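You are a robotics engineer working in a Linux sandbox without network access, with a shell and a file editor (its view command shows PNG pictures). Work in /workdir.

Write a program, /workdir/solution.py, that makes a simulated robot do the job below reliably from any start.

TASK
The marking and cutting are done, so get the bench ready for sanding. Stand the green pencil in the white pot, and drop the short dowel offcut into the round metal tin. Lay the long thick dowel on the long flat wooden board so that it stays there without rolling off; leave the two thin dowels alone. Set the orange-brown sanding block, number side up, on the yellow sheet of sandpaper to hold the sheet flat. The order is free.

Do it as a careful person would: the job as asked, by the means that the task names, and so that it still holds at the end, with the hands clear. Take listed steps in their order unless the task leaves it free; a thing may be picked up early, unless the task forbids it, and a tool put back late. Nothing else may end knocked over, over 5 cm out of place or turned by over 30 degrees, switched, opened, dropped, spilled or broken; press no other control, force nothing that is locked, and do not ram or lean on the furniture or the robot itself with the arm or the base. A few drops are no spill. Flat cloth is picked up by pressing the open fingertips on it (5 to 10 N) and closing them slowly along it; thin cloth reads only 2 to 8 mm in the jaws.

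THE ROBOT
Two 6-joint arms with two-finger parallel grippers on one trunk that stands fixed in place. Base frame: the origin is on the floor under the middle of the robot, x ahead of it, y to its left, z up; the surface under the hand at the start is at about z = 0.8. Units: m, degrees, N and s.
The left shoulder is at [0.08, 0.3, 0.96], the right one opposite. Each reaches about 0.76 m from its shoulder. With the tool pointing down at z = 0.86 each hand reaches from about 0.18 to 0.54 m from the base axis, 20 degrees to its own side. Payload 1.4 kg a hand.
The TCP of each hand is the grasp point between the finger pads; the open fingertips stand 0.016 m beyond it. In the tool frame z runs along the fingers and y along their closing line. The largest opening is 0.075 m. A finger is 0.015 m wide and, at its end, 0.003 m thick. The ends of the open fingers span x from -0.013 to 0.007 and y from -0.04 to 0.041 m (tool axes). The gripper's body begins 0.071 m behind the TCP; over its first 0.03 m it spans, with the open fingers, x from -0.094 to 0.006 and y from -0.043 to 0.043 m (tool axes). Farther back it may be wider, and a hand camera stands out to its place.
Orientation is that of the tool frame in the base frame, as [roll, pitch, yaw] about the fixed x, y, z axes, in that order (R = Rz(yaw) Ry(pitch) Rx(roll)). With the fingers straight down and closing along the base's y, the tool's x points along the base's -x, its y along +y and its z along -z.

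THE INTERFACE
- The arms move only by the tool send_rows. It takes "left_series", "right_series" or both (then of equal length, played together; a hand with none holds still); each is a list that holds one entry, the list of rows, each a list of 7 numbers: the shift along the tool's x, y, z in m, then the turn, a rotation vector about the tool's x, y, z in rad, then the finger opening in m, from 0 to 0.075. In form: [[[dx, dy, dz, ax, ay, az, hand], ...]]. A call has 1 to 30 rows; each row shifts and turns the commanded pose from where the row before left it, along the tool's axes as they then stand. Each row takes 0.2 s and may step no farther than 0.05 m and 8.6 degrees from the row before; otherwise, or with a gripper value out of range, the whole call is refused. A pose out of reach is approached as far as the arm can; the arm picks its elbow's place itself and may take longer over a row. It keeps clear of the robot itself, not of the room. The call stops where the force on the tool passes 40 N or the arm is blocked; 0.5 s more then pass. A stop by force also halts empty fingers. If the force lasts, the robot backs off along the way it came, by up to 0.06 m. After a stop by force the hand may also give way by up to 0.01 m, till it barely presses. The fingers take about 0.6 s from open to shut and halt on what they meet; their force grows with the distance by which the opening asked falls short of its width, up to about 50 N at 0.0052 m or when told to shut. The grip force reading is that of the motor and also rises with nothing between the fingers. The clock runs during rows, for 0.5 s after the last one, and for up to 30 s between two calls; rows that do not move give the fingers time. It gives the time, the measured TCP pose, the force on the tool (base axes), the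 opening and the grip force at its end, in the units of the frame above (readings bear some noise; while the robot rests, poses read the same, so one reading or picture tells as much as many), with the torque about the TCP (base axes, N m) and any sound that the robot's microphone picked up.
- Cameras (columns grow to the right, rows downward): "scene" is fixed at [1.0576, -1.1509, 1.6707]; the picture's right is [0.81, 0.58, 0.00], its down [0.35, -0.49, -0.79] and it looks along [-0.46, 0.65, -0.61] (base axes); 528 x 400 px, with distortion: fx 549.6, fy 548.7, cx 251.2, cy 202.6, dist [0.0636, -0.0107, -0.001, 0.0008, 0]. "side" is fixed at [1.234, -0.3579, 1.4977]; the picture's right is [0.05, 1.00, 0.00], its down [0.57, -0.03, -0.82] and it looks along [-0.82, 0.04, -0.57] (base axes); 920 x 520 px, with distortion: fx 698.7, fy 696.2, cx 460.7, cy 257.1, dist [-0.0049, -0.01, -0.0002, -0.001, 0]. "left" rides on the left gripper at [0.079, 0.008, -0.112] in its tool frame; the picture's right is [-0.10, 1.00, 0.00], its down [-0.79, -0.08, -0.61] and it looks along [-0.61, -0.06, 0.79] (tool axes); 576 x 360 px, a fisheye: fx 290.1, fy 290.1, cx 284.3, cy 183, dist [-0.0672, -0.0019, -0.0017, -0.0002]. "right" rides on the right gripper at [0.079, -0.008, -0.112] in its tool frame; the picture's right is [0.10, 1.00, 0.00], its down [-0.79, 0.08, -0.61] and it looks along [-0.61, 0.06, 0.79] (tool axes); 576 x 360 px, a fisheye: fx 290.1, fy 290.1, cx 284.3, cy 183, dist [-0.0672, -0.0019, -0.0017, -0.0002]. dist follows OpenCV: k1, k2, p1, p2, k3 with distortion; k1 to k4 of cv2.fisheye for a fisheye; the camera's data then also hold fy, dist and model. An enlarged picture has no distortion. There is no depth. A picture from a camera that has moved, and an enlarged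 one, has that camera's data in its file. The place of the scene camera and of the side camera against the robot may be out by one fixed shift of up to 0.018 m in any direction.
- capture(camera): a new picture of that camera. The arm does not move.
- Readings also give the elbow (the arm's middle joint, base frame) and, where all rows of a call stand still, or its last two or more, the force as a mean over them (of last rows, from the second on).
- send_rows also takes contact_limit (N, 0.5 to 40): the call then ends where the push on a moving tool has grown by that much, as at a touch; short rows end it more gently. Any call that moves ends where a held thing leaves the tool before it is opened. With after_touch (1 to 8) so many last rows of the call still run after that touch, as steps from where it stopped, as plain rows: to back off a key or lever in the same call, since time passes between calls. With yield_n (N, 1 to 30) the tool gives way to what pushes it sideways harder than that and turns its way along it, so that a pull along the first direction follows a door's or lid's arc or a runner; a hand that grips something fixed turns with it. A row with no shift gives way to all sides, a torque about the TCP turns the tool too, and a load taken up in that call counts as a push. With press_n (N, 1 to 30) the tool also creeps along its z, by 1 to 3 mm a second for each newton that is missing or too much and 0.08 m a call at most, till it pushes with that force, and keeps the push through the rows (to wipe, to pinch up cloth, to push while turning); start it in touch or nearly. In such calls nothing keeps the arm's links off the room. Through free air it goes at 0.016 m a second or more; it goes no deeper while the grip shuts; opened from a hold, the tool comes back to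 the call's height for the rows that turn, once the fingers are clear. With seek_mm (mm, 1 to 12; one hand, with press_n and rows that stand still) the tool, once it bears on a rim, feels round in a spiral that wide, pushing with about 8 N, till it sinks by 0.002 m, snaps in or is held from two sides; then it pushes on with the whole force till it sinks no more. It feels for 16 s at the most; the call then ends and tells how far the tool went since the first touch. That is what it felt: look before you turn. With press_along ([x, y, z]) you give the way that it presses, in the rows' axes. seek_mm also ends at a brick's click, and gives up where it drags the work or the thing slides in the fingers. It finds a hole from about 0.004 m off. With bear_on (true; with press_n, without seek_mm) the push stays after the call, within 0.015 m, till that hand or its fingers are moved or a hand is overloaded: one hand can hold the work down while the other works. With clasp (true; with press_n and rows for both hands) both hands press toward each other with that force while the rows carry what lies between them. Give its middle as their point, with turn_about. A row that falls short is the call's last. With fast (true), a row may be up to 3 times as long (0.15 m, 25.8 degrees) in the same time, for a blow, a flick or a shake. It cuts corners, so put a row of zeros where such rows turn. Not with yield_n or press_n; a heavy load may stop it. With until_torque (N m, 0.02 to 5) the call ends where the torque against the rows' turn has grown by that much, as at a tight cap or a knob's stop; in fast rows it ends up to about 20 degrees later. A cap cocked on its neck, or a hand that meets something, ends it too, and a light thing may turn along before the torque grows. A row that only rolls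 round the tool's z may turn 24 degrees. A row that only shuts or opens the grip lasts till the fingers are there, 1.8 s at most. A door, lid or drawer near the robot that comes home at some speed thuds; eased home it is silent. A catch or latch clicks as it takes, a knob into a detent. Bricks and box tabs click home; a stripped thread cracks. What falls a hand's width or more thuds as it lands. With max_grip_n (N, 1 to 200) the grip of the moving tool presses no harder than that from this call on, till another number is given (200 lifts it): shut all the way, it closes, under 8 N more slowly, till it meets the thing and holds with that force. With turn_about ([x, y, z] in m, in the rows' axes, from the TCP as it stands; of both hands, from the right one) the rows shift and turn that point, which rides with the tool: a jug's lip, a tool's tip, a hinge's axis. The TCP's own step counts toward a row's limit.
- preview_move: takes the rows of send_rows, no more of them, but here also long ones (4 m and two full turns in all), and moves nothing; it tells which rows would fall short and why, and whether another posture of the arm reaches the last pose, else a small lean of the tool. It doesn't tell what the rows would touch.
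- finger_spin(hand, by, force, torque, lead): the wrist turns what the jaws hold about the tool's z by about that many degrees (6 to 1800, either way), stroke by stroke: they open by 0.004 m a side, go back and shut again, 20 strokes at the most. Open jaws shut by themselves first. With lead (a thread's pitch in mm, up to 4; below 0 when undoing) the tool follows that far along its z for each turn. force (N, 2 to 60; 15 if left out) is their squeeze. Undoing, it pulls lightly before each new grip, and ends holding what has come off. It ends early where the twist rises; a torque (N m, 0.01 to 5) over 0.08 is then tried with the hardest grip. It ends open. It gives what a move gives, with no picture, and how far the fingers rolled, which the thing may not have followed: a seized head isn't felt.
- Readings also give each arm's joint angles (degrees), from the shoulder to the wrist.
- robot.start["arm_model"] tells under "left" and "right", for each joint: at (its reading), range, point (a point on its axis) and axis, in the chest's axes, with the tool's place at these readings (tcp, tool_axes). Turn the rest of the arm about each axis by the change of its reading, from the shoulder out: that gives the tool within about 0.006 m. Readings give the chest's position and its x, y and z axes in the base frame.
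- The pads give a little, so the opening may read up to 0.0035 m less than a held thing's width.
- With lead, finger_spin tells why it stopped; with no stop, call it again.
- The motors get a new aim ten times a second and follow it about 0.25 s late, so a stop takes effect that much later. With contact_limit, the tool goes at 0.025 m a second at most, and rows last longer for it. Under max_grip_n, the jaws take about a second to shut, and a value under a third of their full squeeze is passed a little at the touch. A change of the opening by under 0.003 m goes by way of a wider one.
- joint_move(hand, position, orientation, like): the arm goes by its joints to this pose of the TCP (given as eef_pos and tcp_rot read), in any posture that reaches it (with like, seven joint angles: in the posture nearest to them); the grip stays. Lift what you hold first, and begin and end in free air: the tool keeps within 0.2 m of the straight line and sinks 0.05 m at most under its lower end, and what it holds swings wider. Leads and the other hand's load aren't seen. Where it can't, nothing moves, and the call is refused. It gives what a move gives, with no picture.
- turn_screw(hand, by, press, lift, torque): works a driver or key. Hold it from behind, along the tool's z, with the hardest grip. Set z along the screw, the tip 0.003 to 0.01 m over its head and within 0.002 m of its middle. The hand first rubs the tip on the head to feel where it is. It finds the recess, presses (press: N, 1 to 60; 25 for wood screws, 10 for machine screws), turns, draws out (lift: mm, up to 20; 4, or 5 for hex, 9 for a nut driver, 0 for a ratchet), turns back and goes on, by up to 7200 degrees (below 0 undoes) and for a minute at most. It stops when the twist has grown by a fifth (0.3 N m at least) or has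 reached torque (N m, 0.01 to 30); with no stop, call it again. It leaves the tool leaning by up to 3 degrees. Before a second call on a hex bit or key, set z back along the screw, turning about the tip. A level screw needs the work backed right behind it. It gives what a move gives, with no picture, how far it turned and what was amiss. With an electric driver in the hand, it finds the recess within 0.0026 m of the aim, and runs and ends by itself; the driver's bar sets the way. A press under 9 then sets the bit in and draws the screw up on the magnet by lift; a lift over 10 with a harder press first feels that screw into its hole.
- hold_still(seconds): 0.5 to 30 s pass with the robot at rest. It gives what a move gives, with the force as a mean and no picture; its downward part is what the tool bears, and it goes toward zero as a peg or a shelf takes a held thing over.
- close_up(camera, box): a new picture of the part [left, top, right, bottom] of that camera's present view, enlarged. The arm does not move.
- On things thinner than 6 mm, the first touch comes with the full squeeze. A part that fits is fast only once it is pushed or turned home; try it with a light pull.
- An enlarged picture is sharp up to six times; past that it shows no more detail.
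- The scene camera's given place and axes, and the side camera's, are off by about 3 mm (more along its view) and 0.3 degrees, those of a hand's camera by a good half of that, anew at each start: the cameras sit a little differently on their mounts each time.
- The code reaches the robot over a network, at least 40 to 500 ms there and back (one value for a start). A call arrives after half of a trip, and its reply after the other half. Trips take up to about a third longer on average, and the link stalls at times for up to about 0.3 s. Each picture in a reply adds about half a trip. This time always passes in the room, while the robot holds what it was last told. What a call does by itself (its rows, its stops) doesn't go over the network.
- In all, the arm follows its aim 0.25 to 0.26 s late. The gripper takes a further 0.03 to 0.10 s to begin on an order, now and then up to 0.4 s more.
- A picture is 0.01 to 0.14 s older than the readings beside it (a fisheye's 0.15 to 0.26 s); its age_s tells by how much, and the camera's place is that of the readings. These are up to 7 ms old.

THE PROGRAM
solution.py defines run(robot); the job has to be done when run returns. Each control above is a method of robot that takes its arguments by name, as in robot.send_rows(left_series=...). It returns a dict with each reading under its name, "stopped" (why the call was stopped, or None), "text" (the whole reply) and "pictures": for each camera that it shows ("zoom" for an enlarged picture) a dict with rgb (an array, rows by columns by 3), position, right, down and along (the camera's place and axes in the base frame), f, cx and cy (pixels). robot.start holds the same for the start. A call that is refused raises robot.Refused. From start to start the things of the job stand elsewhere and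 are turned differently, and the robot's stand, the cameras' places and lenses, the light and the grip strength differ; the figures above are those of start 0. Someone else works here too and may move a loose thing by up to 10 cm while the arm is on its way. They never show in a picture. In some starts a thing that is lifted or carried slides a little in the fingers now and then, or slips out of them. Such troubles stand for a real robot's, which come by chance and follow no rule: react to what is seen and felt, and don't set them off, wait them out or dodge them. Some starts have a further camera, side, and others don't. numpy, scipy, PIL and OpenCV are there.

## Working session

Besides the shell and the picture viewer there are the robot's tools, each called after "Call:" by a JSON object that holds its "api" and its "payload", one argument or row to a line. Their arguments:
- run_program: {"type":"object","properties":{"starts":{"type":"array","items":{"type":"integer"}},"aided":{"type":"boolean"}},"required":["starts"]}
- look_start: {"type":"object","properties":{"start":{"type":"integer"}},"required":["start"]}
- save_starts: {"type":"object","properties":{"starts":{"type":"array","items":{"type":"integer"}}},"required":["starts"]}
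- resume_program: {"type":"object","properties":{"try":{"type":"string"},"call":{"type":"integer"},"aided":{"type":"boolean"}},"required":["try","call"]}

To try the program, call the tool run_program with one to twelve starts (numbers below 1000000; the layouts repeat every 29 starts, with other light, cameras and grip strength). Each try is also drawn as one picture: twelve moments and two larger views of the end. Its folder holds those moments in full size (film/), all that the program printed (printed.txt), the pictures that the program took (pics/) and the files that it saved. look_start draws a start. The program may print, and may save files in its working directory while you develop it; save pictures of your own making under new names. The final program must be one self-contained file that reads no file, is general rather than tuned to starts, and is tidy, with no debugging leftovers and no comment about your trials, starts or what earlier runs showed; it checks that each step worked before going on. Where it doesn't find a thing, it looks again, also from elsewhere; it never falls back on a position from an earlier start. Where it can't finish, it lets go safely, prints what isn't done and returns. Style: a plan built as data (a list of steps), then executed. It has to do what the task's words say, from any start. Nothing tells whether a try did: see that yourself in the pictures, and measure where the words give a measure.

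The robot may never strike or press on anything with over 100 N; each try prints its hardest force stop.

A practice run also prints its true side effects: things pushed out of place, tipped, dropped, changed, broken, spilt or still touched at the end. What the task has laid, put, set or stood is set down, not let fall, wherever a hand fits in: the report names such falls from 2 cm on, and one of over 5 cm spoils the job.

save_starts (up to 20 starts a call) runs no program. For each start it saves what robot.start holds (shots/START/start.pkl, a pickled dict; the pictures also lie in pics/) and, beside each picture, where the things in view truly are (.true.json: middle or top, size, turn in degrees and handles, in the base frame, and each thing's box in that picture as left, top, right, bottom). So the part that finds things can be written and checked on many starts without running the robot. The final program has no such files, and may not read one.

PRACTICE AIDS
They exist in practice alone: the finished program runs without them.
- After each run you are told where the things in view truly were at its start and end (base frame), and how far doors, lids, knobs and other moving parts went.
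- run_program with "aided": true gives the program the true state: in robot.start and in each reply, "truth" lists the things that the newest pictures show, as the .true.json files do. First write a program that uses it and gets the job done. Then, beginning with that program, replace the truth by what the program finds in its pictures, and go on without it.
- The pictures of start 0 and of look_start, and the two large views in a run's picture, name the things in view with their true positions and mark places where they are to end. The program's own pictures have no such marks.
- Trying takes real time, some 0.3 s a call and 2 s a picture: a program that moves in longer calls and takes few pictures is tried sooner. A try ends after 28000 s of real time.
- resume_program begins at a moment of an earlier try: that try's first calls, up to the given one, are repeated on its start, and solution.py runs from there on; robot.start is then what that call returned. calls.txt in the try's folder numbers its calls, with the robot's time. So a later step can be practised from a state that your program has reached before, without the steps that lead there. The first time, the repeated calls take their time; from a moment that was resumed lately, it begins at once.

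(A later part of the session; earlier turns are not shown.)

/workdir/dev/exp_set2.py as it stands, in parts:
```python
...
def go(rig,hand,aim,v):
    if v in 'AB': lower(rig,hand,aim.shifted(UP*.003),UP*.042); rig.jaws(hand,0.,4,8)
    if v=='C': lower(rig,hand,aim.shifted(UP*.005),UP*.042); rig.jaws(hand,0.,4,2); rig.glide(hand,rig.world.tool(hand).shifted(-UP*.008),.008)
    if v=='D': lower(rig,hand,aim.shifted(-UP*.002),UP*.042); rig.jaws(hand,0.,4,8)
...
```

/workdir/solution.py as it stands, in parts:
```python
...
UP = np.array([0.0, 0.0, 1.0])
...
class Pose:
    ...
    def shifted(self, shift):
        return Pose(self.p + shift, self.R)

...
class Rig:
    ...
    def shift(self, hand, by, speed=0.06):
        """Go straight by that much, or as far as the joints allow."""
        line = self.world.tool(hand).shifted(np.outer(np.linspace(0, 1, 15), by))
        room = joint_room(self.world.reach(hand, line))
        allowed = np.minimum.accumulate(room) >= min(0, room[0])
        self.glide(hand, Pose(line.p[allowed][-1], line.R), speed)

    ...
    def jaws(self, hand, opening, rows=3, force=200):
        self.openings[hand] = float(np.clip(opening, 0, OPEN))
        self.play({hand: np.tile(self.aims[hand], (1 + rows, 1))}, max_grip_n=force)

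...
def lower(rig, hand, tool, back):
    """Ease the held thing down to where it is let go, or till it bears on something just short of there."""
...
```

```bash
cd /workdir; cat parts/70_job.py
```

```text
# ---------------------------------------------------------------- finding things

LOOKOUTS = {"right": np.radians([(0, 13, -5, 74, 0, 0), (-22, 36, -34, 76, 0, 0), (21, 30, -23, 73, 0, -25)]),
            "left": np.radians([(-24, 31, -28, 79, 0, 0), (-35, 35, -25, 68, 0, 25)])}


def survey(rig):
    """Look the bench over with every camera, which also tells how the arms truly stand."""
    world = rig.world
    for hand in HANDS:
        rig.shift(hand, UP * 0.1, 0.15)
        rig.follow(hand, between(world.joints[hand], PARKED), 0.17, keep_bias=False)
    for camera in itertools.chain(rig.fixed_cameras, tour(rig, reversed(HANDS))):
        sought = [name for name in KINDS if name in world.astray or KINDS[name].long]
        rig.look(camera, [name for name in sought if camera not in HANDS or name not in BYSTANDERS])


def tour(rig, hands):
    """Take the hands to their lookouts, yielding the camera at each."""
    for hand in hands:
        for lookout in LOOKOUTS[hand]:
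            rig.travel(hand, lookout)
            yield hand
        rig.park(hand)


def viewpoints(rig, names):
    """Cameras to seek things with, one after the other; the hands move only as the need arises."""
    world = rig.world
    yield from rig.fixed_cameras
    rig.park(*HANDS)
    yield from rig.fixed_cameras
    for name in filter(world.knows, sorted(names)):
        top = world.pose(name).p + UP * KINDS[name].size[2] / 2
        views = [Choice(cost, hand, tool, back) for hand in HANDS if not world.loads[hand]
                 for cost, tool, back in views_onto(top).ranked(world, hand, OPEN)[:1]]
        if views:
            _, hand, tool, _ = min(views, key=lambda view: view.cost)
            rig.travel(hand, world.reach(hand, tool))
            yield hand
            rig.park(hand)
    yield from tour(rig, HANDS)


def sight(rig, names, cameras):
    """Look till each of the things has been seen; returns those that no camera showed."""
    unseen = set(names)
    for camera in cameras if unseen else ():
        unseen -= rig.look(camera, [name for name in KINDS if name in unseen]).seen
        if not unseen:
            break
    return unseen


def find(rig, *names):
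    """Make sure of where things are now: near their last places first, then anywhere on the bench."""
    rig.missing -= set(names)
    for _ in range(2):
        names = sight(rig, names, viewpoints(rig, names))
        if not names:
            return
        for name in names:
            rig.world.lose_track(name)
    rig.missing |= names
    raise Trouble(f"the {' and the '.join(sorted(names))} cannot be found")


# ---------------------------------------------------------------- taking and placing

AWKWARD = 7.0  # the cost of a grip from which a thing is better moved first
REMEDIES = 3  # how often it may be moved for that
SQUEEZE = 0.03  # how far the soft arms are sent into a thing to clasp it with a few newtons
LIGHT_GRIP = 8


def glance(rig, hands, name):
    """Look at a thing and at all that a shove could have brought into the hands' way. Returns what is amiss."""
    world = rig.world
    unseen = {name} | {other for other in world.anchors.keys() - {*BYSTANDERS, "sheet"} for hand in hands
                       if not (KINDS[other].long or world.holder(other))
                       and np.linalg.norm((world.pose(other).p - world.tool(hand).p)[:2]) < 0.22}
    doubted = {name}
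    for camera in (*hands, *rig.fixed_cameras):
        if unseen or camera in hands:
            view = rig.look(camera, [name] if camera in hands else [other for other in KINDS if other in unseen])
            unseen -= {other for other in view.seen if not (camera in hands and KINDS[other].long)}
            doubted |= view.doubted
    return (unseen & doubted) - world.vouched


def look_into(rig, amiss):
    """Find things that seemed amiss; those that have not moved are vouched for from then on."""
    world = rig.world
    believed = {name: world.pose(name) for name in amiss}
    find(rig, *amiss)
    world.vouched |= {name for name in amiss if apart(name, believed[name], world.pose(name)) < 0.012}


def close_in(rig, name, choices, stages):
    """Bring hands toward the tool poses chosen at a thing, looking round before and after each stage.

    Returns how little the thing has moved since the choice; where too much has changed, backs off and returns None."""
    world, planned, hands = rig.world, rig.world.pose(name), [choice.hand for choice in choices]
    for _, hand, tool, back in choices:
        rig.travel(hand, overhead(world, hand, tool.shifted(back)))
    for part in (*stages, None):
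        amiss = glance(rig, hands, name)
        moved = world.pose(name) @ planned.inverse()
        if amiss or apart(name, world.pose(name), planned) > 0.012 or not all(
                is_free(world, hand, moved @ tool, back, rig.openings[hand], (name, "bench"))
                for _, hand, tool, back in choices):
            break
        if part is None:
            return moved
        if any(rig.settle(hand, (moved @ tool).shifted(part * back), 0.004) > 0.009 for _, hand, tool, back in choices):
            break
    for hand in hands:
        rig.withdraw(hand)
    rig.park(*hands)
    look_into(rig, amiss)
    find(rig, name)
    return None


def hover(rig, name, choice):
    """Bring an open hand close over a thing. Returns the grip, moved along with the thing, or None."""
    rig.park(other_hand(choice.hand))
    rig.jaws(choice.hand, KINDS[name].opening)
    moved = close_in(rig, name, [choice], (1.0, 0.65))
    return moved and choice._replace(tool=moved @ choice.tool)


def grasp(rig, name, grip):
    """Go down round a thing and shut the fingers on it."""
    world, hand = rig.world, grip.hand
    for part, tolerance, sideways in ((0.45, 0.004, 0.0015), (0.2, 0.005, 0.002), (0.0, 0.003, 0.002)):
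        if rig.settle(hand, grip.tool.shifted(part * grip.back), tolerance, sideways) > 0.009:
            raise Trouble(f"the fingers do not get down round the {name}")
    rig.jaws(hand, 0.0, 5)
    if not rig.holds(hand, name):
        raise Trouble(f"the fingers missed the {name}")
    tool = world.tool(hand)
    world.put(name, world.pose(name).shifted(-tool.R[:, 1] * tool.into(world.pose(name).p)[1]))
    world.origins[name] = world.pose(name)
    world.take_hold(hand, name)
    rig.ease(hand)


def slide(rig, step, present):
    """Slide a thing over the bench between both hands' fingertips. Returns whether that was worth trying."""
    world, name = rig.world, step.thing
    clasp, planned = choose_clasp(world, step, present), world.pose(name)
    if clasp is None:
        return False
    for hand in HANDS:
        rig.jaws(hand, 0.0)
    moved = close_in(rig, name, clasp.pokes.values(), (1.0, 0.5, 0.0))
    if moved:
        squeeze = np.r_[np.linspace(0, 1, 8), np.ones(len(clasp.motion.p)), np.linspace(1, 0, 8)] * SQUEEZE
        motion = moved @ clasp.motion[np.clip(np.arange(len(squeeze)) - 8, 0, len(clasp.motion.p) - 1)]
        rig.in_step({hand: motion @ poke.tool.shifted(np.outer(squeeze, clasp.faces[hand].R[:, 0]))
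                     for hand, poke in clasp.pokes.items()})
        world.put(name, motion[-1] @ planned)
        for hand in HANDS:
            rig.shift(hand, 0.06 * unit(UP - world.tool(hand).R[:, 2]))
        rig.park(*HANDS)
        find(rig, name)
    return True


def swing(rig, step, present):
    """Draw one end of a long thing away from what its middle lies against. Returns whether that was worth trying."""
    world, name = rig.world, step.thing
    plan = choose_swing(world, step, present)
    grip = plan and hover(rig, name, plan.grip)
    if grip:
        grasp(rig, name, grip)
        rig.glide(grip.hand, plan.motion @ world.tool(grip.hand), KINDS[name].pace)
        rig.ease(grip.hand)
        let_go(rig, grip.hand, UP)
        rig.park(grip.hand)
        world.lose_track(name)
        find(rig, name)
    return plan is not None


def get_over(rig, step):
    """Bring an open hand over the step's thing, wherever that is moved to meanwhile. Returns the grip to take."""
    remedies = REMEDIES if step.remedy else 0
    for _ in range(6 + remedies):
        choice = choose_grip(rig.world, step)
        if remedies and (choice is None or choice.cost > AWKWARD) and step.remedy(rig, step, choice):
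            remedies -= 1
        elif choice is None:
            raise Trouble(f"the {step.thing} cannot be gripped where it is")
        elif grip := hover(rig, step.thing, choice):
            return grip
    raise Trouble(f"the hand does not get over the {step.thing}")


def pick(rig, step):
    """Take the step's thing and lift it a little. Returns the hand that holds it."""
    world, name = rig.world, step.thing
    world.vouched.clear()
    find(rig, name, step.target)
    grip = get_over(rig, step)
    grasp(rig, name, grip)
    rig.shift(grip.hand, 0.045 * unit(grip.back))
    rig.look(grip.hand, [name])
    if step.target in HOLLOW:
        rig.travel(grip.hand, overhead(world, grip.hand, world.tool(grip.hand)))
    return grip.hand


def place(rig, step, hand):
    """Bring the held thing to its target, wherever that is moved to meanwhile, and let go of it there."""
    world, name, target = rig.world, step.thing, step.target
    world.vouched.clear()
    for _ in range(8):
        choice = choose_spot(world, step, hand, world.loads[hand][1])
        if choice is None:
            raise Trouble(f"the {target} cannot be reached with the {name}")
        goal = world.pose(target).inverse() @ choice.tool @ world.loads[hand][1].inverse()
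        rig.travel(hand, world.reach(hand, choice.tool.shifted(choice.back)))
        amiss = glance(rig, [hand], target)
        if amiss:
            look_into(rig, amiss)
            continue
        for camera in (hand, *rig.fixed_cameras) if step.watched else ():
            rig.look(camera, [name])
        planned = world.pose(target)
        tool = planned @ goal @ world.loads[hand][1]
        if np.linalg.norm(tool.minus(choice.tool) * (1, 1, 1, 0.1, 0.1, 0.1)) > 0.008 or not is_free(
                world, hand, tool, choice.back, KINDS[name].width + 0.014, step.rests_on):
            continue
        bring_close(rig, hand, tool, choice.back)
        sight(rig, [target], (hand, *rig.fixed_cameras))
        if apart(target, world.pose(target), planned) < 0.015:
            lower(rig, hand, tool, choice.back)
            return let_go(rig, hand, choice.back, target in HOLLOW)
        rig.shift(hand, choice.back)
    raise Trouble(f"the {name} cannot be lined up with the {target}")


def short_of(rig, hand, tool, back):
    """How much of the way in to a tool pose is left."""
    return (rig.world.tool(hand).p - tool.p) @ unit(back)


def bring_close(rig, hand, tool, back):
    """Line the held thing up with its way in, and take it most of that way."""
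    for left, tolerance in ((np.linalg.norm(back), 0.007), (0.014, 0.009)):
        rig.settle(hand, tool.shifted(unit(back) * min(left, short_of(rig, hand, tool, back))), tolerance)


def lower(rig, hand, tool, back):
    """Ease the held thing down to where it is let go, or till it bears on something just short of there."""
    for near_enough in (0.001, 0.002, 0.004, 0.006, 0.008):
        left = short_of(rig, hand, tool, back)
        if left < near_enough or rig.lead(hand) @ unit(back) < -PRESSING:
            break
        rig.glide(hand, rig.world.tool(hand).shifted(-left * unit(back)), 0.02)
    if short_of(rig, hand, tool, back) > 0.03:
        raise Trouble(f"something is in the way of the {rig.world.loads[hand][0]}")
    rig.ease(hand)


def let_go(rig, hand, back, in_vessel=False):
    """Slacken the grip, open just enough to keep the thing from rolling, then wider, and draw the hand away."""
    world = rig.world
    rig.jaws(hand, 0.0, 4, LIGHT_GRIP)
    name = world.lose_hold(hand)
    if in_vessel:
        world.forget(name)
    rig.jaws(hand, KINDS[name].width + 0.006, 8, LIGHT_GRIP)
    rig.jaws(hand, KINDS[name].width + 0.016, 5)
    rig.shift(hand, 0.08 * unit(back if in_vessel else UP - 0.7 * world.tool(hand).R[:, 2]))
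    rig.look(hand)


def put_back(rig, hand):
    """Set the held thing down on the bench again: where it came from, or else right below."""
    world = rig.world
    name, grip = world.loads[hand]
    spots = onto_bench(world.origins[name], grip).ranked(world, hand, KINDS[name].width + 0.014, (name, grip),
                                                         ("bench",))
    try:
        for _, tool, back in spots[:1]:
            rig.travel(hand, world.reach(hand, tool.shifted(back)))
            bring_close(rig, hand, tool, back)
            lower(rig, hand, tool, back)
    except Trouble as trouble:
        print(f"While putting the {name} back: {trouble}")
    if world.loads[hand]:
        height = world.pose(name).out(KINDS[name].body.corners)[:, 2].min() - BENCH_Z
        for _ in range(int(height / 0.01)):
            if rig.settle(hand, world.tool(hand).shifted(-UP * 0.01), 0.004) > 0.004:
                break
        world.lose_track(name)
        let_go(rig, hand, UP)


def clear_hands(rig):
    """Put down what is held, draw the hands back from the work and park them."""
    world = rig.world
    for hand in HANDS * 2:
        try:
            if world.loads[hand]:
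                put_back(rig, hand)
            elif world.widths[hand] > rig.openings[hand] + 0.002:
                rig.jaws(hand, world.widths[hand] + 0.012)
            rig.withdraw(hand)
            rig.park(hand)
        except SETBACKS as trouble:
            print(f"While clearing the {hand} hand: {trouble}")


# ---------------------------------------------------------------- the job

WARM, GREEN, DARK = np.array([1, 0, -1]), np.array([-1, 1, 0]), np.array([-0.25, -0.25, 0])


def shows_patch(rig, name, hue, area):
    """Whether some camera shows such a patch on the thing's top or in its mouth."""
    for camera in viewpoints(rig, [name]):
        view = rig.look(camera, [name])
        if name in view.seen and rig.world.patch_area(view, name, hue) > area:
            return True
    return False


def resting_place(rig, name, support):
    """A thing's pose in its support's frame, or None while it is still moving."""
    world, poses = rig.world, []
    for _ in range(2):
        rig.note(rig.robot.hold_still(seconds=1.5))
        world.lose_track(name)
        find(rig, name, support)
        poses.append(world.pose(support).inverse() @ world.pose(name))
    return poses[1] if apart(name, *poses) < 0.012 else None


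def dowel_lies_on_board(rig):
    place, half = resting_place(rig, "dowel", "board"), KINDS["board"].size / 2
    if place is None:
        return False
    ends = place.out(np.outer([-1, 1], (half[0], 0, 0)))
    return abs(place.p[0]) < 0.1 and (abs(ends[:, 1]) < half[1] - 0.012).all() and (ends[:, 2] > half[2]).all()


def block_lies_on_sheet(rig):
    place = resting_place(rig, "block", "sheet")
    return place is not None and (abs(place.p[:2]) < 0.022).all() and shows_patch(rig, "block", DARK, 4e-5)


def is_inside(rig, name, vessel, hue):
    """Whether a thing that has left the bench shows in the vessel's mouth."""
    inside = name in rig.world.astray and shows_patch(rig, vessel, hue, 6e-5)
    if inside:
        rig.world.forget(name)
    return inside


def offcut_is_in_tin(rig):
    return is_inside(rig, "offcut", "tin", WARM)


def pencil_is_in_pot(rig):
    return is_inside(rig, "pencil", "pot", GREEN)


# rests_on: what the thing may touch as it is put down; watched: it is looked at again in the fingers before that;
# remedy: how it is moved over the bench where it lies badly for a grip.
Step = namedtuple("Step", "words thing target grips spots check rests_on watched remedy", defaults=((), False, None))
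PLAN = [
    Step("lay the thick dowel on the board", "dowel", "board", dowel_grips, along_board, dowel_lies_on_board,
         rests_on=("board",), remedy=swing),
    Step("drop the offcut into the tin", "offcut", "tin", offcut_grips, into_tin, offcut_is_in_tin),
    Step("set the sanding block on the sandpaper", "block", "sheet", block_grips, onto_sheet, block_lies_on_sheet,
         rests_on=("bench",), watched=True, remedy=slide),
    Step("stand the pencil in the pot", "pencil", "pot", pencil_grips, into_pot, pencil_is_in_pot, watched=True),
]
ATTEMPTS = 3
ROUNDS = 3


def succeeds(rig, words, action):
    """Run an action that tells whether it worked; after trouble, the hands are cleared."""
    try:
        return action(rig)
    except SETBACKS as trouble:
        print(f"While trying to {words}: {trouble}")
        clear_hands(rig)
        return False


def carry_out(rig, step):
    """Try a step till its check holds; one whose thing is missing is left for the next round."""
    def attempt(rig):
        hand = pick(rig, step)
        place(rig, step, hand)
        rig.park(hand)

    for _ in range(ATTEMPTS):
        succeeds(rig, step.words, attempt)
        if succeeds(rig, step.words, step.check) or step.thing in rig.missing:
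            break


def run(robot):
    rig, left = Rig(robot), PLAN
    succeeds(rig, "look the bench over", survey)
    for _ in range(ROUNDS):
        for step in left:
            carry_out(rig, step)
        left = [step for step in PLAN if not succeeds(rig, step.words, step.check)]
        if not left:
            break
    clear_hands(rig)
    print("Not done: " + "; ".join(step.words for step in left) if left else "The bench is ready for sanding.")
```

```bash
cd /workdir; cat parts/50_planning.py parts/60_rig.py
```

```text
# ---------------------------------------------------------------- room to move

HOLLOW = {"pot": 0.005, "tin": 0.002}  # wall thickness
ENOUGH = 0.025
PARKED = np.radians([0, -5, 0, 80, 0, 0])
OVERHEAD_Z = BENCH_Z + 0.135
AT_EASE = 18  # degrees from a joint's limit
POT_FLOOR = 0.009
POKE_GAP = 0.006
PENCIL_SWAY = Solid(lathe([(0.05, 0.036), (0.1, 0.068), (0.135, 0.02)], 2, 12), 1.0)  # over the pot's middle


def distance_to(solid, points, wall=None):
    """How far points in a solid's own frame are from it; with a wall, it is an open round vessel."""
    low, high = solid.corners.min(0), solid.corners.max(0)
    gap = np.maximum(low - points, points - high).max(-1)
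    near = gap < 2 * ENOUGH
    if wall is None:
        gap[near] = solid.gap(points[near])
    else:
        x, y, z = points[near].T
        across = abs(np.hypot(x, y) - high[0] + wall / 2) - wall / 2
        gap[near] = np.where(z > high[2], np.hypot(np.maximum(across, 0), z - high[2]), across)
    return gap


def dots(solid):
    return np.vstack([solid.corners, solid.middles])


def finger_dots(opening):
    return np.vstack([dots(solid) + (0, side * opening / 2, 0) for side, solid in FINGERS])


def slack(world, hand, joints, opening, load=None, touching=()):
    """For each posture, the room that the hand and its load (name, grip) have beyond their safety margins.

    The fingers and the load may be in contact with what is named in touching."""
    links = world.links(hand, joints)
    tool = links[5] @ TOOL_AT_ZERO
    body = np.concatenate([tool.out(np.vstack([dots(solid) for solid in PALM + CAMERA_PARTS])),
                           links[3].out(dots(ARM_LINKS[3][1]))], 1)
    groups = [(body, 0.008, ()), (tool.out(finger_dots(opening)), 0.003, touching)]
    if load:
        groups.append(((tool @ load[1].inverse()).out(KINDS[load[0]].dots), 0.003, touching))
    obstacles = [(name, KINDS[name].body, world.pose(name)) for name in world.anchors
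                 if name != "sheet" and not (load and name == load[0])]
    if world.knows("pot") and not world.knows("pencil"):
        obstacles.append(("pencil", PENCIL_SWAY, world.pose("pot")))
    obstacles += [("robot", solid, Pose()) for solid in TRUNK]
    obstacles += [("robot", *part) for part in world.arm_parts(other_hand(hand))]
    spare = np.full(len(joints), ENOUGH)
    for points, margin, allowed in groups:
        if "bench" not in allowed:
            spare = np.minimum(spare, points[..., 2].min(1) - BENCH_Z - margin)
        low, high = points.min((0, 1)) - 2 * ENOUGH, points.max((0, 1)) + 2 * ENOUGH
        for name, solid, pose in obstacles:
            corners = pose.out(solid.corners)
            if name not in allowed and (corners.max(0) > low).all() and (corners.min(0) < high).all():
                spare = np.minimum(spare, distance_to(solid, pose.into(points), HOLLOW.get(name)).min(1) - margin)
    for points, *_ in groups[:2]:
        spare = np.minimum(spare, above_clutter(world, points).min(1))
    return spare


def above_clutter(world, points):
    """How far points are clear of the strips where other tools lie: beside the job's things and past the board."""
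    sides = [world.pose(name).p[1] for name in ("pot", "sheet", "block") if world.knows(name)]
    x, y, height = np.moveaxis(points - UP * BENCH_Z, -1, 0)
    beyond = np.maximum(min(sides, default=0) - y, y - max(sides, default=0))
    clear = np.maximum(0.18 - beyond, height - np.clip(beyond - 0.15, 0.075, 0.15))
    if world.knows("board"):
        board = world.pose("board").p
        clear = np.minimum(clear, np.max([x - board[0] - 0.05, 0.6 - abs(y - board[1]), height - 0.075], axis=0))
    return clear


def between(start, end):
    return np.linspace(start, end, 2 + int(abs(end - start).max() / 0.03))


def way_along(poses):
    """The distance covered up to each of a series of poses, turns included."""
    turns = Rotation.from_matrix(poses.R[1:] @ poses.R[:-1].swapaxes(1, 2)).magnitude()
    return np.r_[0, np.cumsum(np.hypot(np.linalg.norm(np.diff(poses.p, axis=0), axis=1), 0.3 * turns) + 1e-9)]


def raised(world, hand, joints, height):
    """The posture with the tool that much higher, tipped outward as far as it takes to keep the joints at ease."""
    tool = world.tool(hand, joints).shifted(UP * height)
    outward = np.r_[0, 0, 0, unit(np.cross(tool.p - SHOULDER[hand], UP))]
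    tips = np.radians(np.arange(0, 31, 2))
    options = world.reach(hand, tool.nudged(np.outer(tips, outward)))
    ease = np.minimum(joint_room(options), min(AT_EASE, joint_room(joints))) - 5 * tips
    return np.clip(options[ease.argmax()], JOINT_LOW + 0.03, JOINT_HIGH - 0.03)


def overhead(world, hand, tool):
    """The posture straight over a tool pose at which the fingers are higher than any of the job's things."""
    return raised(world, hand, world.reach(hand, tool), max(0.0, OVERHEAD_Z - tool.p[2]))


def is_free(world, hand, tool, back, opening, touching):
    """Whether the last stretch to a tool pose is still free."""
    joints = world.reach(hand, tool.shifted(np.outer((0, 0.4, 1), back)))
    return slack(world, hand, joints, opening, world.loads[hand], touching).min() > -0.002


def detours(world, hand, start, goal):
    """Series of postures that lead from one to another: directly, or over things at several heights."""
    heights = world.tool(hand, np.array([start, goal])).p[:, 2]
    levels = [heights, *(np.maximum(heights, heights.min() + up) for up in (0.02, 0.04, 0.07, 0.11, 0.16, 0.22, 0.28)),
              heights + 0.03, heights + 0.07, heights + (0.07, 0), heights + (0, 0.05)]
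    ways = [[raised(world, hand, end, level - z) for end, z, level in zip((start, goal), heights, pair) if level > z]
            for pair in levels]
    # Where the wrist turns much, it may do so early or late, or over the parking place.
    for first, last in [way for way in ways if len(way) == 2]:
        ways += [[first, np.r_[first[:3], last[3:]], last], [first, np.r_[last[:3], first[3:]], last]]
    ways += [[way[0], PARKED, way[1]] for way in ways if len(way) == 2]
    return [[start, *way, goal] for way in ways]


def route(world, hand, goal, opening):
    """A short way to a posture that keeps well clear of everything, as close-set postures, or None.

    Where there is none, an empty hand first draws back along its fingers, and then also gives up some margin."""
    start, tool, load = world.joints[hand], world.tool(hand), world.loads[hand]
    needed = min(0.004, slack(world, hand, np.array([start, goal]), opening, load).min() - 0.003)
    best, least = None, np.inf
    for retreat, leeway in [(0.0, 0.0)] if load else [(0.0, 0.0), (0.06, 0.0), (0.03, 0.01)]:
        first = np.clip(world.reach(hand, tool.shifted(-retreat * tool.R[:, 2])), JOINT_LOW, JOINT_HIGH)
        for stops in detours(world, hand, first, goal) if best is None else ():
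            path = np.vstack([between(a, b) for a, b in zip([start, *stops], stops)])
            steps = np.gradient(way_along(world.tool(hand, path)))
            if steps.sum() < least:
                spare = slack(world, hand, path, opening, load)
                cost = steps @ (1 + 40 * ramp(-spare, -ENOUGH, 0) ** 2)
                if spare.min() >= needed - leeway and cost < least:
                    best, least = path, cost
    return best


# ---------------------------------------------------------------- where to take hold and where to let go

class Options:
    """Tool poses to choose from, each with a cost and the shift to the pose that it is approached from."""

    def __init__(self, tools, costs, backs):
        self.tools, self.costs, self.backs = tools, costs, np.broadcast_to(backs, tools.p.shape)

    def ranked(self, world, hand, opening, load=None, touching=(), limit=np.inf, count=120):
        """The reachable and free ones, as (cost, tool, back), cheapest first."""
        joints = np.stack([world.reach(hand, self.tools.shifted(part * self.backs)) for part in (0, 0.4, 1)], 1)
        room = joint_room(joints).min(1)
        costs = np.where(room > 2, self.costs + 4 * ramp(-room, -14, -2) ** 2, np.inf)
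        order, found = np.argsort(costs)[:(costs < limit).sum()], []
        for batch in np.array_split(order, range(count, len(order), count))[:6]:
            if len(batch) and not (found and costs[batch[0]] > min(found)[0]):
                spare = slack(world, hand, joints[batch].reshape(-1, 6), opening, load, touching).reshape(-1, 3).min(1)
                found += [(costs[k] + 4 * ramp(-s, -0.01, 0) ** 2, k) for k, s in zip(batch, spare) if s > 0]
        return [(cost, self.tools[k], self.backs[k]) for cost, k in sorted(found) if cost < limit]


def combinations(*values):
    return [column.ravel() for column in np.meshgrid(*values)]


def grips(pose, name, yaw, tilt, roll, along, depth, gap, costs, rise=0.0):
    """Tool poses that straddle a thing: its middle line lies at least depth beyond the TCP, and the fingertips stay
    gap above what it rests on. Yaw and along refer to the thing's own x axis."""
    kind = KINDS[name]
    R = pose.R @ Rotation.from_euler("ZX", np.c_[yaw, roll], degrees=True).as_matrix() @ tool_axes(0 * yaw, tilt)
    tips = box((-0.008, -kind.opening / 2, TIP), (0.007, kind.opening / 2, TIP))
    lowest = (R[:, 2] @ tips.T).min(1)
    depth = np.maximum(depth, (gap - kind.size[2] / 2 - rise - lowest) / -R[:, 2, 2])
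    tools = Pose(pose.out(along[:, None] * (1, 0, 0)) + np.outer(rise, UP) - depth[:, None] * R[:, :, 2], R)
    return Options(tools, costs, (kind.size[2] + 0.035) * unit(UP - 0.7 * R[:, :, 2]))


def dowel_grips(pose, place=0.0):
    yaw, tilt, roll, along = combinations([0, 180], [0, -10, 10], np.arange(-20, 21, 10), [0, -0.01, 0.01])
    costs = (tilt / 15) ** 2 + (roll / 12) ** 2 + (along / 0.007) ** 2
    return grips(pose, "dowel", yaw, tilt, roll, place + along, 0.005, 0.004, costs)


def pencil_grips(pose):
    yaw, tilt, roll, along = combinations([0, 180], np.arange(-45, 46, 15), [0, -8, 8], [-0.055, -0.04, 0.04, 0.055])
    costs = (tilt / 35) ** 2 + (roll / 4) ** 2 + 0.3 * (abs(along) > 0.05)
    return grips(pose, "pencil", yaw, tilt, roll, along, 0.0, -0.004, costs)


def offcut_grips(pose):
    yaw, tilt, roll, rise = combinations(np.arange(0, 360, 10), [-15, 0, 15, 25, 35, 42, 48, 53, 56, 59],
                                         [0, -10, 10, -20, 20], [0.001, 0.006, 0.013])
    costs = (tilt / 35) ** 2 + (roll / 6) ** 2 + (rise / 0.009) ** 2
    if abs(pose.R[2, 2]) < 0.5:
        costs += 12 * np.sin(np.radians(2 * yaw)) ** 2
    level = flat_pose(*pose.p, heading(pose.R[:, 1]))
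    return grips(level, "offcut", yaw, tilt, roll, 0 * yaw, 0.004, 0.004, costs, rise)


def block_grips(pose):
    yaw, tilt, roll, along = combinations([0, 180], [-40, -30, -15, 0, 15, 30, 40, 48, 52], np.arange(-15, 16, 5),
                                          [0, -0.02, 0.02, -0.038, 0.038])
    costs = (tilt / 35) ** 2 + (roll / 4) ** 2 + (along / 0.03) ** 2
    return grips(pose, "block", yaw, tilt, roll, along, 0.004, 0.004, costs)


def level_spots(support, height, grip, yaw, x, y, costs, lift):
    """Tool poses that put a thing level at (x, y, yaw) in its support's frame."""
    places = Pose(np.c_[x, y, np.full(len(x), height)], turn(np.outer(np.radians(yaw), UP)))
    return Options(support @ places @ grip, costs, UP * lift)


def along_board(board, grip):
    x = np.array([0, -0.025, 0.025])
    height = (KINDS["board"].size[2] + KINDS["dowel"].size[2]) / 2
    return level_spots(board, height, grip, 0 * x, x, 0 * x, (x / 0.025) ** 2, 0.028)


def onto_sheet(sheet, grip):
    yaw, x, y = combinations(np.arange(0, 360, 10), [0, -0.01, 0.01], [0, -0.012, 0.012])
    costs = 3 * np.sin(np.radians(yaw)) ** 2 + (np.hypot(x, y) / 0.012) ** 2
    gap = 0.003  # so as not to drag the sheet
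    return level_spots(sheet, KINDS["block"].size[2] / 2 + gap, grip, yaw, x, y, costs, 0.042)


def into_tin(tin, grip):
    """The offcut hangs in or just over the tin, whichever way up."""
    yaw, tilt, height, inward = combinations(np.arange(-180, 180, 15), [0, 15, 30, 40, 50, 60],
                                             [-0.005, 0.015, 0.03, 0.045, 0.06], [0, 0.012])
    R = tool_axes(yaw, tilt)
    middles = tin.p + np.outer(height, UP) - inward[:, None] * unit(R[:, :, 2] * (1, 1, 0))
    costs = (tilt / 60) ** 2 + 30 * height + 40 * inward
    backs = (0.08 - height)[:, None] * (UP - 0.3 * R[:, :, 2] * (1, 1, 0))
    return Options(Pose(middles - R @ grip.inverse().p, R), costs, backs)


def into_pot(pot, grip):
    """The pencil's longer free end goes down to the pot's floor, upright or leaning a little."""
    lean, way, spin = combinations([0, 8, 15, 22], np.arange(0, 360, 45), np.arange(0, 360, 12))
    keep = (lean > 0) | (way == 0)
    lean, way, spin = np.radians([lean[keep], way[keep], spin[keep]])
    end = np.sign(grip.p[0])
    tipped = turn(lean[:, None] * np.c_[-np.sin(way), np.cos(way), 0 * way])
    R = tipped @ turn(np.outer(spin, UP)) @ turn([0, -end * np.pi / 2, 0])
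    upward, depth = tipped[:, :, 2], KINDS["pot"].size[2] / 2 - POT_FLOOR
    middles = pot.p + upward * (KINDS["pencil"].size[0] / 2 - depth / upward[:, 2:])
    return Options(Pose(middles, R) @ grip, (np.degrees(lean) / 14) ** 2, upward * 0.128)


def onto_bench(origin, grip):
    """Back on the bench, at or near the pose that the thing was taken from."""
    yaw, x, y = combinations([0, -20, 20], *[np.arange(-0.06, 0.061, 0.02)] * 2)
    turned = Pose(origin.p + np.c_[x, y, 0 * x], turn(np.outer(np.radians(yaw), UP)) @ origin.R)
    return Options(turned @ grip, (yaw / 20) ** 2 + (np.hypot(x, y) / 0.03) ** 2, UP * 0.03)


def pokes(face):
    """Tool poses with the shut fingertips just before a point on an upright face; its frame's x points inward."""
    yaw, tilt, spin = combinations(np.arange(-70, 71, 10), np.arange(25, 61, 5), [0, -45, 45, -90, 90])
    R = tool_axes(yaw, tilt) @ turn(np.outer(np.radians(spin), UP))
    tips = box((-0.008, -0.003, TIP), (0.007, 0.003, TIP))
    foremost = np.einsum("nij,nj->ni", R, tips[(R[:, 0] @ tips.T).argmax(1)])
    tools = face @ Pose((-POKE_GAP, 0, 0) - foremost, R)
    backs = 0.04 * UP - 0.01 * face.R[:, 0] - 0.02 * tools.R[:, :, 2]
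    return Options(tools, (tilt / 45) ** 2 + (spin / 90) ** 2, backs)


def views_onto(point):
    """Tool poses from which the hand's camera looks as steeply as may be down on a point, past the fingers."""
    way, slant, spin, aside, distance = combinations(np.arange(-90, 91, 30), np.arange(0, 51, 10),
                                                     np.arange(0, 360, 20), np.radians([15, 25]), [0.19, 0.23, 0.28])
    sight = tool_axes(way, slant)
    R = sight @ turn(np.outer(np.radians(spin), UP)) @ turn(np.outer(aside, (0, 1, 0)))
    return Options(Pose(point - distance[:, None] * sight[:, :, 2] - R @ CAMERA_PLACE, R), (slant / 15) ** 2, 0.0)


Choice = namedtuple("Choice", "cost hand tool back")


def choose_spot(world, step, hand, grip, limit=np.inf):
    """The best way to put down a thing held with this grip, or None."""
    kind = KINDS[step.thing]
    ranked = step.spots(world.pose(step.target), grip).ranked(
        world, hand, kind.width + 0.014, (step.thing, grip), step.rests_on, limit, 30)
    return Choice(ranked[0][0], hand, *ranked[0][1:]) if ranked else None


def choose_grip(world, step, pose=None):
    """The best way to take a thing so that it can also be put where the step wants it, or None."""
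    pose, best = pose or world.pose(step.thing), Choice(np.inf, None, None, None)
    for hand in HANDS:
        for cost, tool, back in step.grips(pose).ranked(world, hand, KINDS[step.thing].opening, None,
                                                        (step.thing, "bench"), best.cost):
            spot = cost < best.cost and choose_spot(world, step, hand, pose.inverse() @ tool, best.cost - cost)
            if spot:
                best = Choice(cost + spot.cost, hand, tool, back)
    return best if best.hand else None


Clasp = namedtuple("Clasp", "cost faces pokes motion")


def choose_clasp(world, step, present):
    """How to slide a block between both hands' fingertips to where it is easier to grip than now, or None."""
    name, best = step.thing, Clasp(present.cost if present else np.inf, None, None, None)
    pose, half = world.pose(name), KINDS[name].size[0] / 2
    frame = flat_pose(*pose.p, heading(pose.R[:, 0]) % 180)
    faces = {"right": frame @ flat_pose(-half, 0.012, 0.002), "left": frame @ flat_pose(half, 0.012, 0.002, 180)}
    starts = {hand: pokes(faces[hand]).ranked(world, hand, 0.0)[:15] for hand in HANDS}
    for inward, angle in itertools.product((0.0, 0.04, 0.07, 0.1), (0, -15, 15, -30, 30)):
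        parts = np.linspace(0, 1, 20)
        motion = pose.nudged(np.outer(parts, (-inward, 0, 0, 0, 0, np.radians(angle)))) @ pose.inverse()
        outcome = (motion @ pose)[-1]
        grip = choose_grip(world, step, outcome)
        on_sheet = abs(world.pose("sheet").into(outcome.out(KINDS[name].dots))) < KINDS["sheet"].size / 2
        cost = (grip.cost if grip else np.inf) + 10 * inward + abs(angle) / 20 + 5 * on_sheet[:, :2].all(1).any()
        chosen, imagined = {}, copy.copy(world)
        for hand in HANDS if cost < best.cost else ():
            for poke_cost, tool, back in starts[hand]:
                joints = world.reach(hand, motion @ tool)
                spare = slack(imagined, hand, joints[::3], 0.0, (name, pose.inverse() @ tool), ("bench", "robot"))
                if joint_room(joints).min() > 2 and spare.min() > np.clip(spare[0] - 0.002, 0, 0.005):
                    chosen[hand] = Choice(poke_cost, hand, tool, back)
                    imagined.joints = {**world.joints, hand: joints[0]}
                    break
        if len(chosen) == len(HANDS):
            best = Clasp(cost, faces, chosen, motion)
    return best if best.pokes else None


Swing = namedtuple("Swing", "cost grip motion")


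def choose_swing(world, step, present):
    """How to swing a long thing by one end, about the other, to where it is easier to grip than now, or None."""
    name, best = step.thing, Swing(present.cost if present else np.inf, None, None)
    kind, pose = KINDS[name], world.pose(name)
    for end, angle in itertools.product(np.array([-0.5, 0.5]) * kind.size[0], np.radians([-3, 3, -5, 5, -7, 7])):
        pivot = Pose(pose.p - end * pose.R[:, 0])
        motion = pivot.nudged(np.outer(np.linspace(0, angle, 8), np.r_[0, 0, 0, UP])) @ pivot.inverse()
        outcome = choose_grip(world, step, motion[-1] @ pose)
        for hand in HANDS if outcome else ():
            ranked = step.grips(pose, 0.94 * end).ranked(world, hand, kind.opening, None, (name, "bench"))
            for cost, tool, back in ranked[:4]:
                joints, total = world.reach(hand, motion @ tool), outcome.cost + 0.3 * cost + 5 * abs(angle)
                spare = slack(world, hand, joints, kind.opening, (name, pose.inverse() @ tool), ("bench",))
                if total < best.cost and joint_room(joints).min() > 2 and spare.min() > min(spare[0], 0) - 0.003:
                    best = Swing(total, Choice(cost, hand, tool, back), motion[-1])
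    return best if best.grip else None


# ---------------------------------------------------------------- moving and looking

class Trouble(Exception):
    """An attempt cannot go on as planned."""


SETBACKS = (Trouble, LookupError, ValueError)  # the last two: a thing that is not known, a fit without a solution
FRICTION = np.radians([0.16, 0.58, 0.2, 0.1, 0.15, 0.15])  # how far a moving joint trails its command
PRESSING = 0.018  # a command this far ahead of the tool means that something is in the way


def read_pose(hand, joints):
    """The tool pose that the robot reports at these joint readings."""
    return Pose(SHOULDER[hand]) @ link_poses(joints)[5] @ TOOL_AT_ZERO


def resample(postures, marks, wanted):
    return np.stack([np.interp(wanted, marks, column) for column in postures.T], -1)


class Rig:
    """The robot, driven by where its tools truly are."""

    def __init__(self, robot):
        self.robot, self.world = robot, World()
        self.fixed_cameras = [camera for camera in ("scene", "side") if camera in robot.start["pictures"]]
        self.note(robot.start)
        self.aims, self.openings = dict(self.world.joints), dict.fromkeys(HANDS, OPEN)
        self.drags = dict.fromkeys(HANDS, np.zeros(6))  # the way that each joint last moved
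        self.missing = set()  # things that the last search for them did not find

    def note(self, reply):
        for hand in HANDS:
            turned = Rotation.from_euler("xyz", reply[f"{hand}_tcp_rot"], degrees=True)
            tool = Pose(reply[f"{hand}_eef_pos"] - SHOULDER[hand], turned.as_matrix())
            self.world.move_arm(hand, joints_for(tool), reply[f"{hand}_width"])

    def send(self, aims):
        """Command each named hand's postures, one a row and in step, with the present openings."""
        rows = {hand: np.vstack([self.aims[hand], postures]) for hand, postures in aims.items()}
        steps = np.max([np.diff(way_along(read_pose(hand, rows[hand]))) for hand in rows], axis=0)
        marks = np.r_[0, np.cumsum(np.ceil(steps / 0.042))]
        for first in range(0, int(marks[-1]), 30):
            wanted = np.arange(first, min(first + 30, marks[-1]) + 1)
            self.play({hand: resample(rows[hand], marks, wanted) for hand in rows})

    def play(self, rows, **options):
        """One call of the robot; a stop or a lost load raises Trouble."""
        series = {}
        for hand, postures in rows.items():
            poses = read_pose(hand, postures)
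            steps = poses[:-1].inverse() @ poses[1:]
            openings = np.full(len(steps.p), self.openings[hand])
            series[f"{hand}_series"] = [np.c_[steps.p, rotvec(steps.R), openings].tolist()]
        try:
            reply = self.robot.send_rows(**series, **options)
        except self.robot.Refused as refusal:
            raise Trouble(f"a move was refused ({refusal})") from refusal
        self.note(reply)
        stopped = reply["stopped"] or next((key for key in reply if "out of reach" in key), None)
        for hand, postures in rows.items():
            self.aims[hand] = postures[-1]
            if stopped:
                self.aims[hand], self.drags[hand] = self.world.joints[hand], np.zeros(6)
            load = self.world.loads[hand]
            if load and not self.holds(hand, load[0]):
                self.world.lose_track(self.world.lose_hold(hand))
                raise Trouble(f"the {load[0]} slipped out of the fingers")
        if stopped:
            raise Trouble(stopped)

    def follow(self, hand, path, speed, keep_bias, friction=FRICTION):
        """Move through close-set postures, starting and ending gently, with the command ahead by the friction.

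        What the command is ahead beyond that is kept or let fade."""
        way = way_along(read_pose(hand, path))
        count = int(np.ceil(1.3 * way[-1] / (0.2 * speed)))
        pace = np.minimum(1.6 * np.sin((np.arange(count) + 0.5) / count * np.pi), 1)
        parts = np.cumsum(pace) / pace.sum()
        rows = resample(path, way, parts * way[-1])
        last, drag, aims = self.world.joints[hand], self.drags[hand], []
        bias = self.aims[hand] - last - friction * drag
        for row, part in zip(rows, parts):
            drag, last = np.clip(drag + (row - last) / np.radians(0.2), -1, 1), row
            aims.append(row + friction * drag + bias * (1 if keep_bias else 1 - part))
        self.drags[hand] = drag
        self.send({hand: np.clip(aims + aims[-1:], JOINT_LOW, JOINT_HIGH)})

    def travel(self, hand, goal):
        """Go to a posture by a free way."""
        for _ in range(2):
            path = route(self.world, hand, goal, max(self.world.widths[hand], self.openings[hand]))
            if path is None:
                raise Trouble(f"there is no free way for the {hand} hand")
            load = self.world.loads[hand]
            self.follow(hand, path, KINDS[load[0]].pace if load else 0.17, keep_bias=False)
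            if np.linalg.norm(self.lead(hand)) < 0.03:
                return
            self.aims[hand] = self.world.joints[hand]

    def glide(self, hand, tool, speed=0.06, friction=FRICTION):
        """Go straight to a tool pose."""
        start = self.world.tool(hand)
        line = start.nudged(np.outer(np.linspace(0, 1, 15), tool.minus(start)))
        self.follow(hand, np.clip(self.world.reach(hand, line), JOINT_LOW, JOINT_HIGH), speed, True, friction)

    def in_step(self, tools):
        """Take both hands through their tool poses together."""
        aims = {hand: self.world.reach(hand, tools[hand]) + self.aims[hand] - self.world.joints[hand] for hand in tools}
        self.send({hand: np.clip(aims[hand], JOINT_LOW, JOINT_HIGH) for hand in aims})

    def shift(self, hand, by, speed=0.06):
        """Go straight by that much, or as far as the joints allow."""
        line = self.world.tool(hand).shifted(np.outer(np.linspace(0, 1, 15), by))
        room = joint_room(self.world.reach(hand, line))
        allowed = np.minimum.accumulate(room) >= min(0, room[0])
        self.glide(hand, Pose(line.p[allowed][-1], line.R), speed)

    def lead(self, hand):
        """How far the command lies ahead of the tool."""
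        return read_pose(hand, self.aims[hand]).p - read_pose(hand, self.world.joints[hand]).p

    def settle(self, hand, tool, tolerance, sideways=np.inf):
        """Go straight to a tool pose and work off what is left, but not against a hindrance. Returns the miss.

        Along the closing line the tolerance may be tighter."""
        for boldness in (1, 0.6, 0.4, 0.3, 0.2, 0.2):
            self.glide(hand, tool, 0.04, boldness * FRICTION)
            miss = tool.p - self.world.tool(hand).p
            arrived = np.linalg.norm(miss) < tolerance and abs(miss @ tool.R[:, 1]) < sideways
            if arrived or self.lead(hand) @ unit(miss) > PRESSING:
                break
        return np.linalg.norm(miss)

    def ease(self, hand):
        """Stop pushing: command the posture that the arm has."""
        self.drags[hand] = np.zeros(6)
        self.send({hand: [self.world.joints[hand]] * 2})

    def withdraw(self, hand):
        """Stop pushing, and draw the hand up and back till it is over the job's things."""
        tool = self.world.tool(hand)
        if tool.p[2] < OVERHEAD_Z - 0.01:
            way = unit(UP - 0.5 * tool.R[:, 2])
            self.ease(hand)
            self.shift(hand, way * min(0.07, (OVERHEAD_Z - tool.p[2]) / way[2]))
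            self.travel(hand, overhead(self.world, hand, self.world.tool(hand)))

    def jaws(self, hand, opening, rows=3, force=200):
        self.openings[hand] = float(np.clip(opening, 0, OPEN))
        self.play({hand: np.tile(self.aims[hand], (1 + rows, 1))}, max_grip_n=force)

    def holds(self, hand, name):
        return abs(self.world.widths[hand] - KINDS[name].width + 0.001) < 0.004

    def look(self, camera, wanted=()):
        return self.world.observe(camera, self.robot.capture(camera=camera)["pictures"][camera], wanted)

    def park(self, *hands):
        for hand in hands:
            if abs(self.world.joints[hand] - PARKED).max() > 0.05:
                self.travel(hand, PARKED)
```

```bash
cd /workdir; cat dev/exp_set2.py; cat dev/t_set2.py; cat dev/build.sh; ls runs | tail; ls runs/041* 
```

```text
def run(robot):
    rig=Rig(robot); w=rig.world; last=[robot.start]; on=rig.note
    def note(r): last[0]=r; on(r)
    rig.note=note
    def get(n): return [x for x in last[0]["truth"] if x["name"]==n][0]
    blk=lambda:get("coarse sanding block"); B=lambda:np.array(blk()["centre"]); S=lambda:np.array(get("sandpaper sheet")["centre"])
    n=lambda d:int(round(np.linalg.norm(d[:2])*1e3)); res=[]; rng=np.random.default_rng(int(abs(w.joints['left'].sum())*1e6)); tilt0=None; end=''
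    try:
        survey(rig); step=PLAN[2]; carry_out(rig,PLAN[0]); hand=pick(rig,step)
        c=choose_spot(w,step,hand,w.loads[hand][1]); rig.travel(hand,w.reach(hand,c.tool.shifted(c.back)))
        for cam in (hand,'scene'): rig.look(cam,['block'])
        c=choose_spot(w,step,hand,w.loads[hand][1]); bring_close(rig,hand,c.tool,c.back); lower(rig,hand,c.tool,c.back)
        R0=c.tool.R; rig.look(hand); rig.jaws(hand,0.,4,8); off=w.tool(hand).p-B()+UP*RAISE; w.loads[hand]=None; rig.jaws(hand,.07,8,8); home=S()
        tilt0=float(np.degrees(np.arccos(-R0[2,2])).round()); first=rng.integers(len(VARIANTS))
        for cyc in range(CYCLES):
            v=VARIANTS[(cyc+first)%len(VARIANTS)]; s0=S()
            try:
                rig.jaws(hand,.075,2); rig.settle(hand,Pose(B()+off,R0),.002); rig.jaws(hand,0.,5)
                if not rig.holds(hand,'block'): raise ValueError('miss')
                rig.ease(hand); t0=w.tool(hand); b0=B(); rig.shift(hand,UP*.022)
                aim=t0.shifted((S()-b0)*[1,1,0]); tilt=turn(t0.R[:,1]*np.radians(rng.normal(0,1.)))
                centre=b0+(aim.p-t0.p); aim=Pose(centre+tilt@(aim.p-centre),tilt@aim.R)
                rig.settle(hand,aim.shifted(UP*.02),.003); rig.settle(hand,aim.shifted(UP*.014),.009)
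                if not rig.holds(hand,'block'): continue
                dz=(B()[2]-.8165)-(w.tool(hand).p[2]-aim.p[2]); aim=aim.shifted(UP*(rng.normal(0,.0015)-dz))
                s1=S(); b1=B(); go(rig,hand,aim,v)
                f=round((blk()['foot_top_z'][0]-.8)*1e3); b2,s2,y2=B(),S(),blk()['yaw']
                rig.jaws(hand,.067 if v=='B' else .07,8,8)
                res.append((v,f,n(s1-s0),n(s2-s1),n(S()-s2),n(B()-b2),round(abs((blk()['yaw']-y2+180)%360-180)),blk()['tilt'],n(b2-b1)))
            except Trouble as t: end+='!'; continue
            if blk()['tilt']>10: raise ValueError('tipped '+v)
            if n(S()-home)>90: raise ValueError('wandered')
    except Exception as t: end+=repr(t)
    import json; json.dump(dict(tilt=tilt0,res=res),open('res2.json','w')); print(tilt0,len(res),end)
def go(rig,hand,aim,v):
    if v in 'AB': lower(rig,hand,aim.shifted(UP*.003),UP*.042); rig.jaws(hand,0.,4,8)
    if v=='C': lower(rig,hand,aim.shifted(UP*.005),UP*.042); rig.jaws(hand,0.,4,2); rig.glide(hand,rig.world.tool(hand).shifted(-UP*.008),.008)
    if v=='D': lower(rig,hand,aim.shifted(-UP*.002),UP*.042); rig.jaws(hand,0.,4,8)
VARIANTS='ABCD'; CYCLES=64; RAISE=.008
import json,glob,sys,collections,numpy as np
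D=collections.defaultdict(list)
for f in glob.glob(f'/workdir/runs/{sys.argv[1]}*/res2.json'):
    for r in json.load(open(f))['res']: D[r[0]].append(r[1:])
for v in sorted(D):
    r=np.array(D[v]); big=lambda x:sorted(x[x>=5].tolist())
    print(v,len(r),'foot',dict(sorted(collections.Counter(r[:,0].tolist()).items())),'\n  sheet lowering',big(r[:,2]),'\n  sheet release',big(r[:,3]),'\n  block release (foot)',sorted((int(a),int(f)) for a,f in zip(r[:,4],r[:,0]) if a>=5),'yaw',big(r[:,5]),'tipped',int((r[:,6]>10).sum()))
#!/bin/bash
cd /workdir; cat parts/*.py > solution.py
[ "$1" != final ] && cat dev/debug.py >> solution.py
python3 -c "import ast;ast.parse(open('/workdir/solution.py').read())"; wc -l solution.py
039_start353
039_start354
039_start355
040_start345
041_start335
041_start345
041_start347
041_start348
041_start352
041_start355
runs/041_start335:
calls.txt
film
film.png
pics
printed.txt
res2.json
solution.py

runs/041_start345:
calls.txt
film
film.png
pics
printed.txt
res2.json
solution.py

runs/041_start347:
calls.txt
film
film.png
pics
printed.txt
res2.json
solution.py

runs/041_start348:
calls.txt
film
film.png
pics
printed.txt
res2.json
solution.py

runs/041_start352:
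calls.txt
film
film.png
pics
printed.txt
res2.json
solution.py

runs/041_start355:
calls.txt
film
film.png
pics
printed.txt
res2.json
solution.py
```

```bash
cd /workdir; python3 dev/t_set2.py 041; python3 - <<'E'
s=open('/workdir/dev/exp_set2.py').read()
a=s.index('def go(')
s=s[:a]+'''def go(rig,hand,aim,v):
    lower(rig,hand,aim.shifted(UP*dict(A=.003,B=.006,C=.009)[v]),UP*.042); rig.jaws(hand,0.,4,8)
VARIANTS='ABC'; CYCLES=60; RAISE=0.
'''
s=s.replace(".067 if v=='B' else .07",".07").replace("rig.shift(hand,UP*.022)","rig.shift(hand,UP*.024)").replace("aim.shifted(UP*.02),.003","aim.shifted(UP*.024),.003").replace("aim.shifted(UP*.014),.009","aim.shifted(UP*.018),.009")
open('/workdir/dev/exp_set3.py','w').write(s)
E
grep -n '"block"' parts/30_vision.py parts/40_world.py | head; cat parts/*.py dev/exp_set3.py > solution.py; python3 -c "import ast;ast.parse(open('/workdir/solution.py').read())"
```

```text
A 40 foot {0: 17, 1: 11, 2: 4, 3: 1, 4: 5, 5: 2} 
  sheet lowering [] 
  sheet release [5, 6, 6, 6] 
  block release (foot) [(5, 3), (6, 4), (7, 4), (8, 0), (12, 1), (15, 2), (19, 0)] yaw [8, 62] tipped 2
B 39 foot {0: 16, 1: 8, 2: 5, 3: 5, 4: 1, 5: 2, 6: 1, 8: 1} 
  sheet lowering [] 
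  sheet release [6, 9, 9] 
  block release (foot) [(6, 3), (7, 3), (11, 2), (37, 0)] yaw [5] tipped 2
C 38 foot {0: 36, 3: 1, 4: 1} 
  sheet lowering [] 
  sheet release [11] 
  block release (foot) [(61, 0)] yaw [6, 17] tipped 2
D 38 foot {0: 26, 1: 10, 2: 2} 
  sheet lowering [5] 
  sheet release [6] 
  block release (foot) [(7, 2), (86, 0)] yaw [20] tipped 0
parts/30_vision.py:34:    "block": Kind(slab(0.12, 0.064, 0.032, 0.003), "cork", ANY_YAW),
```

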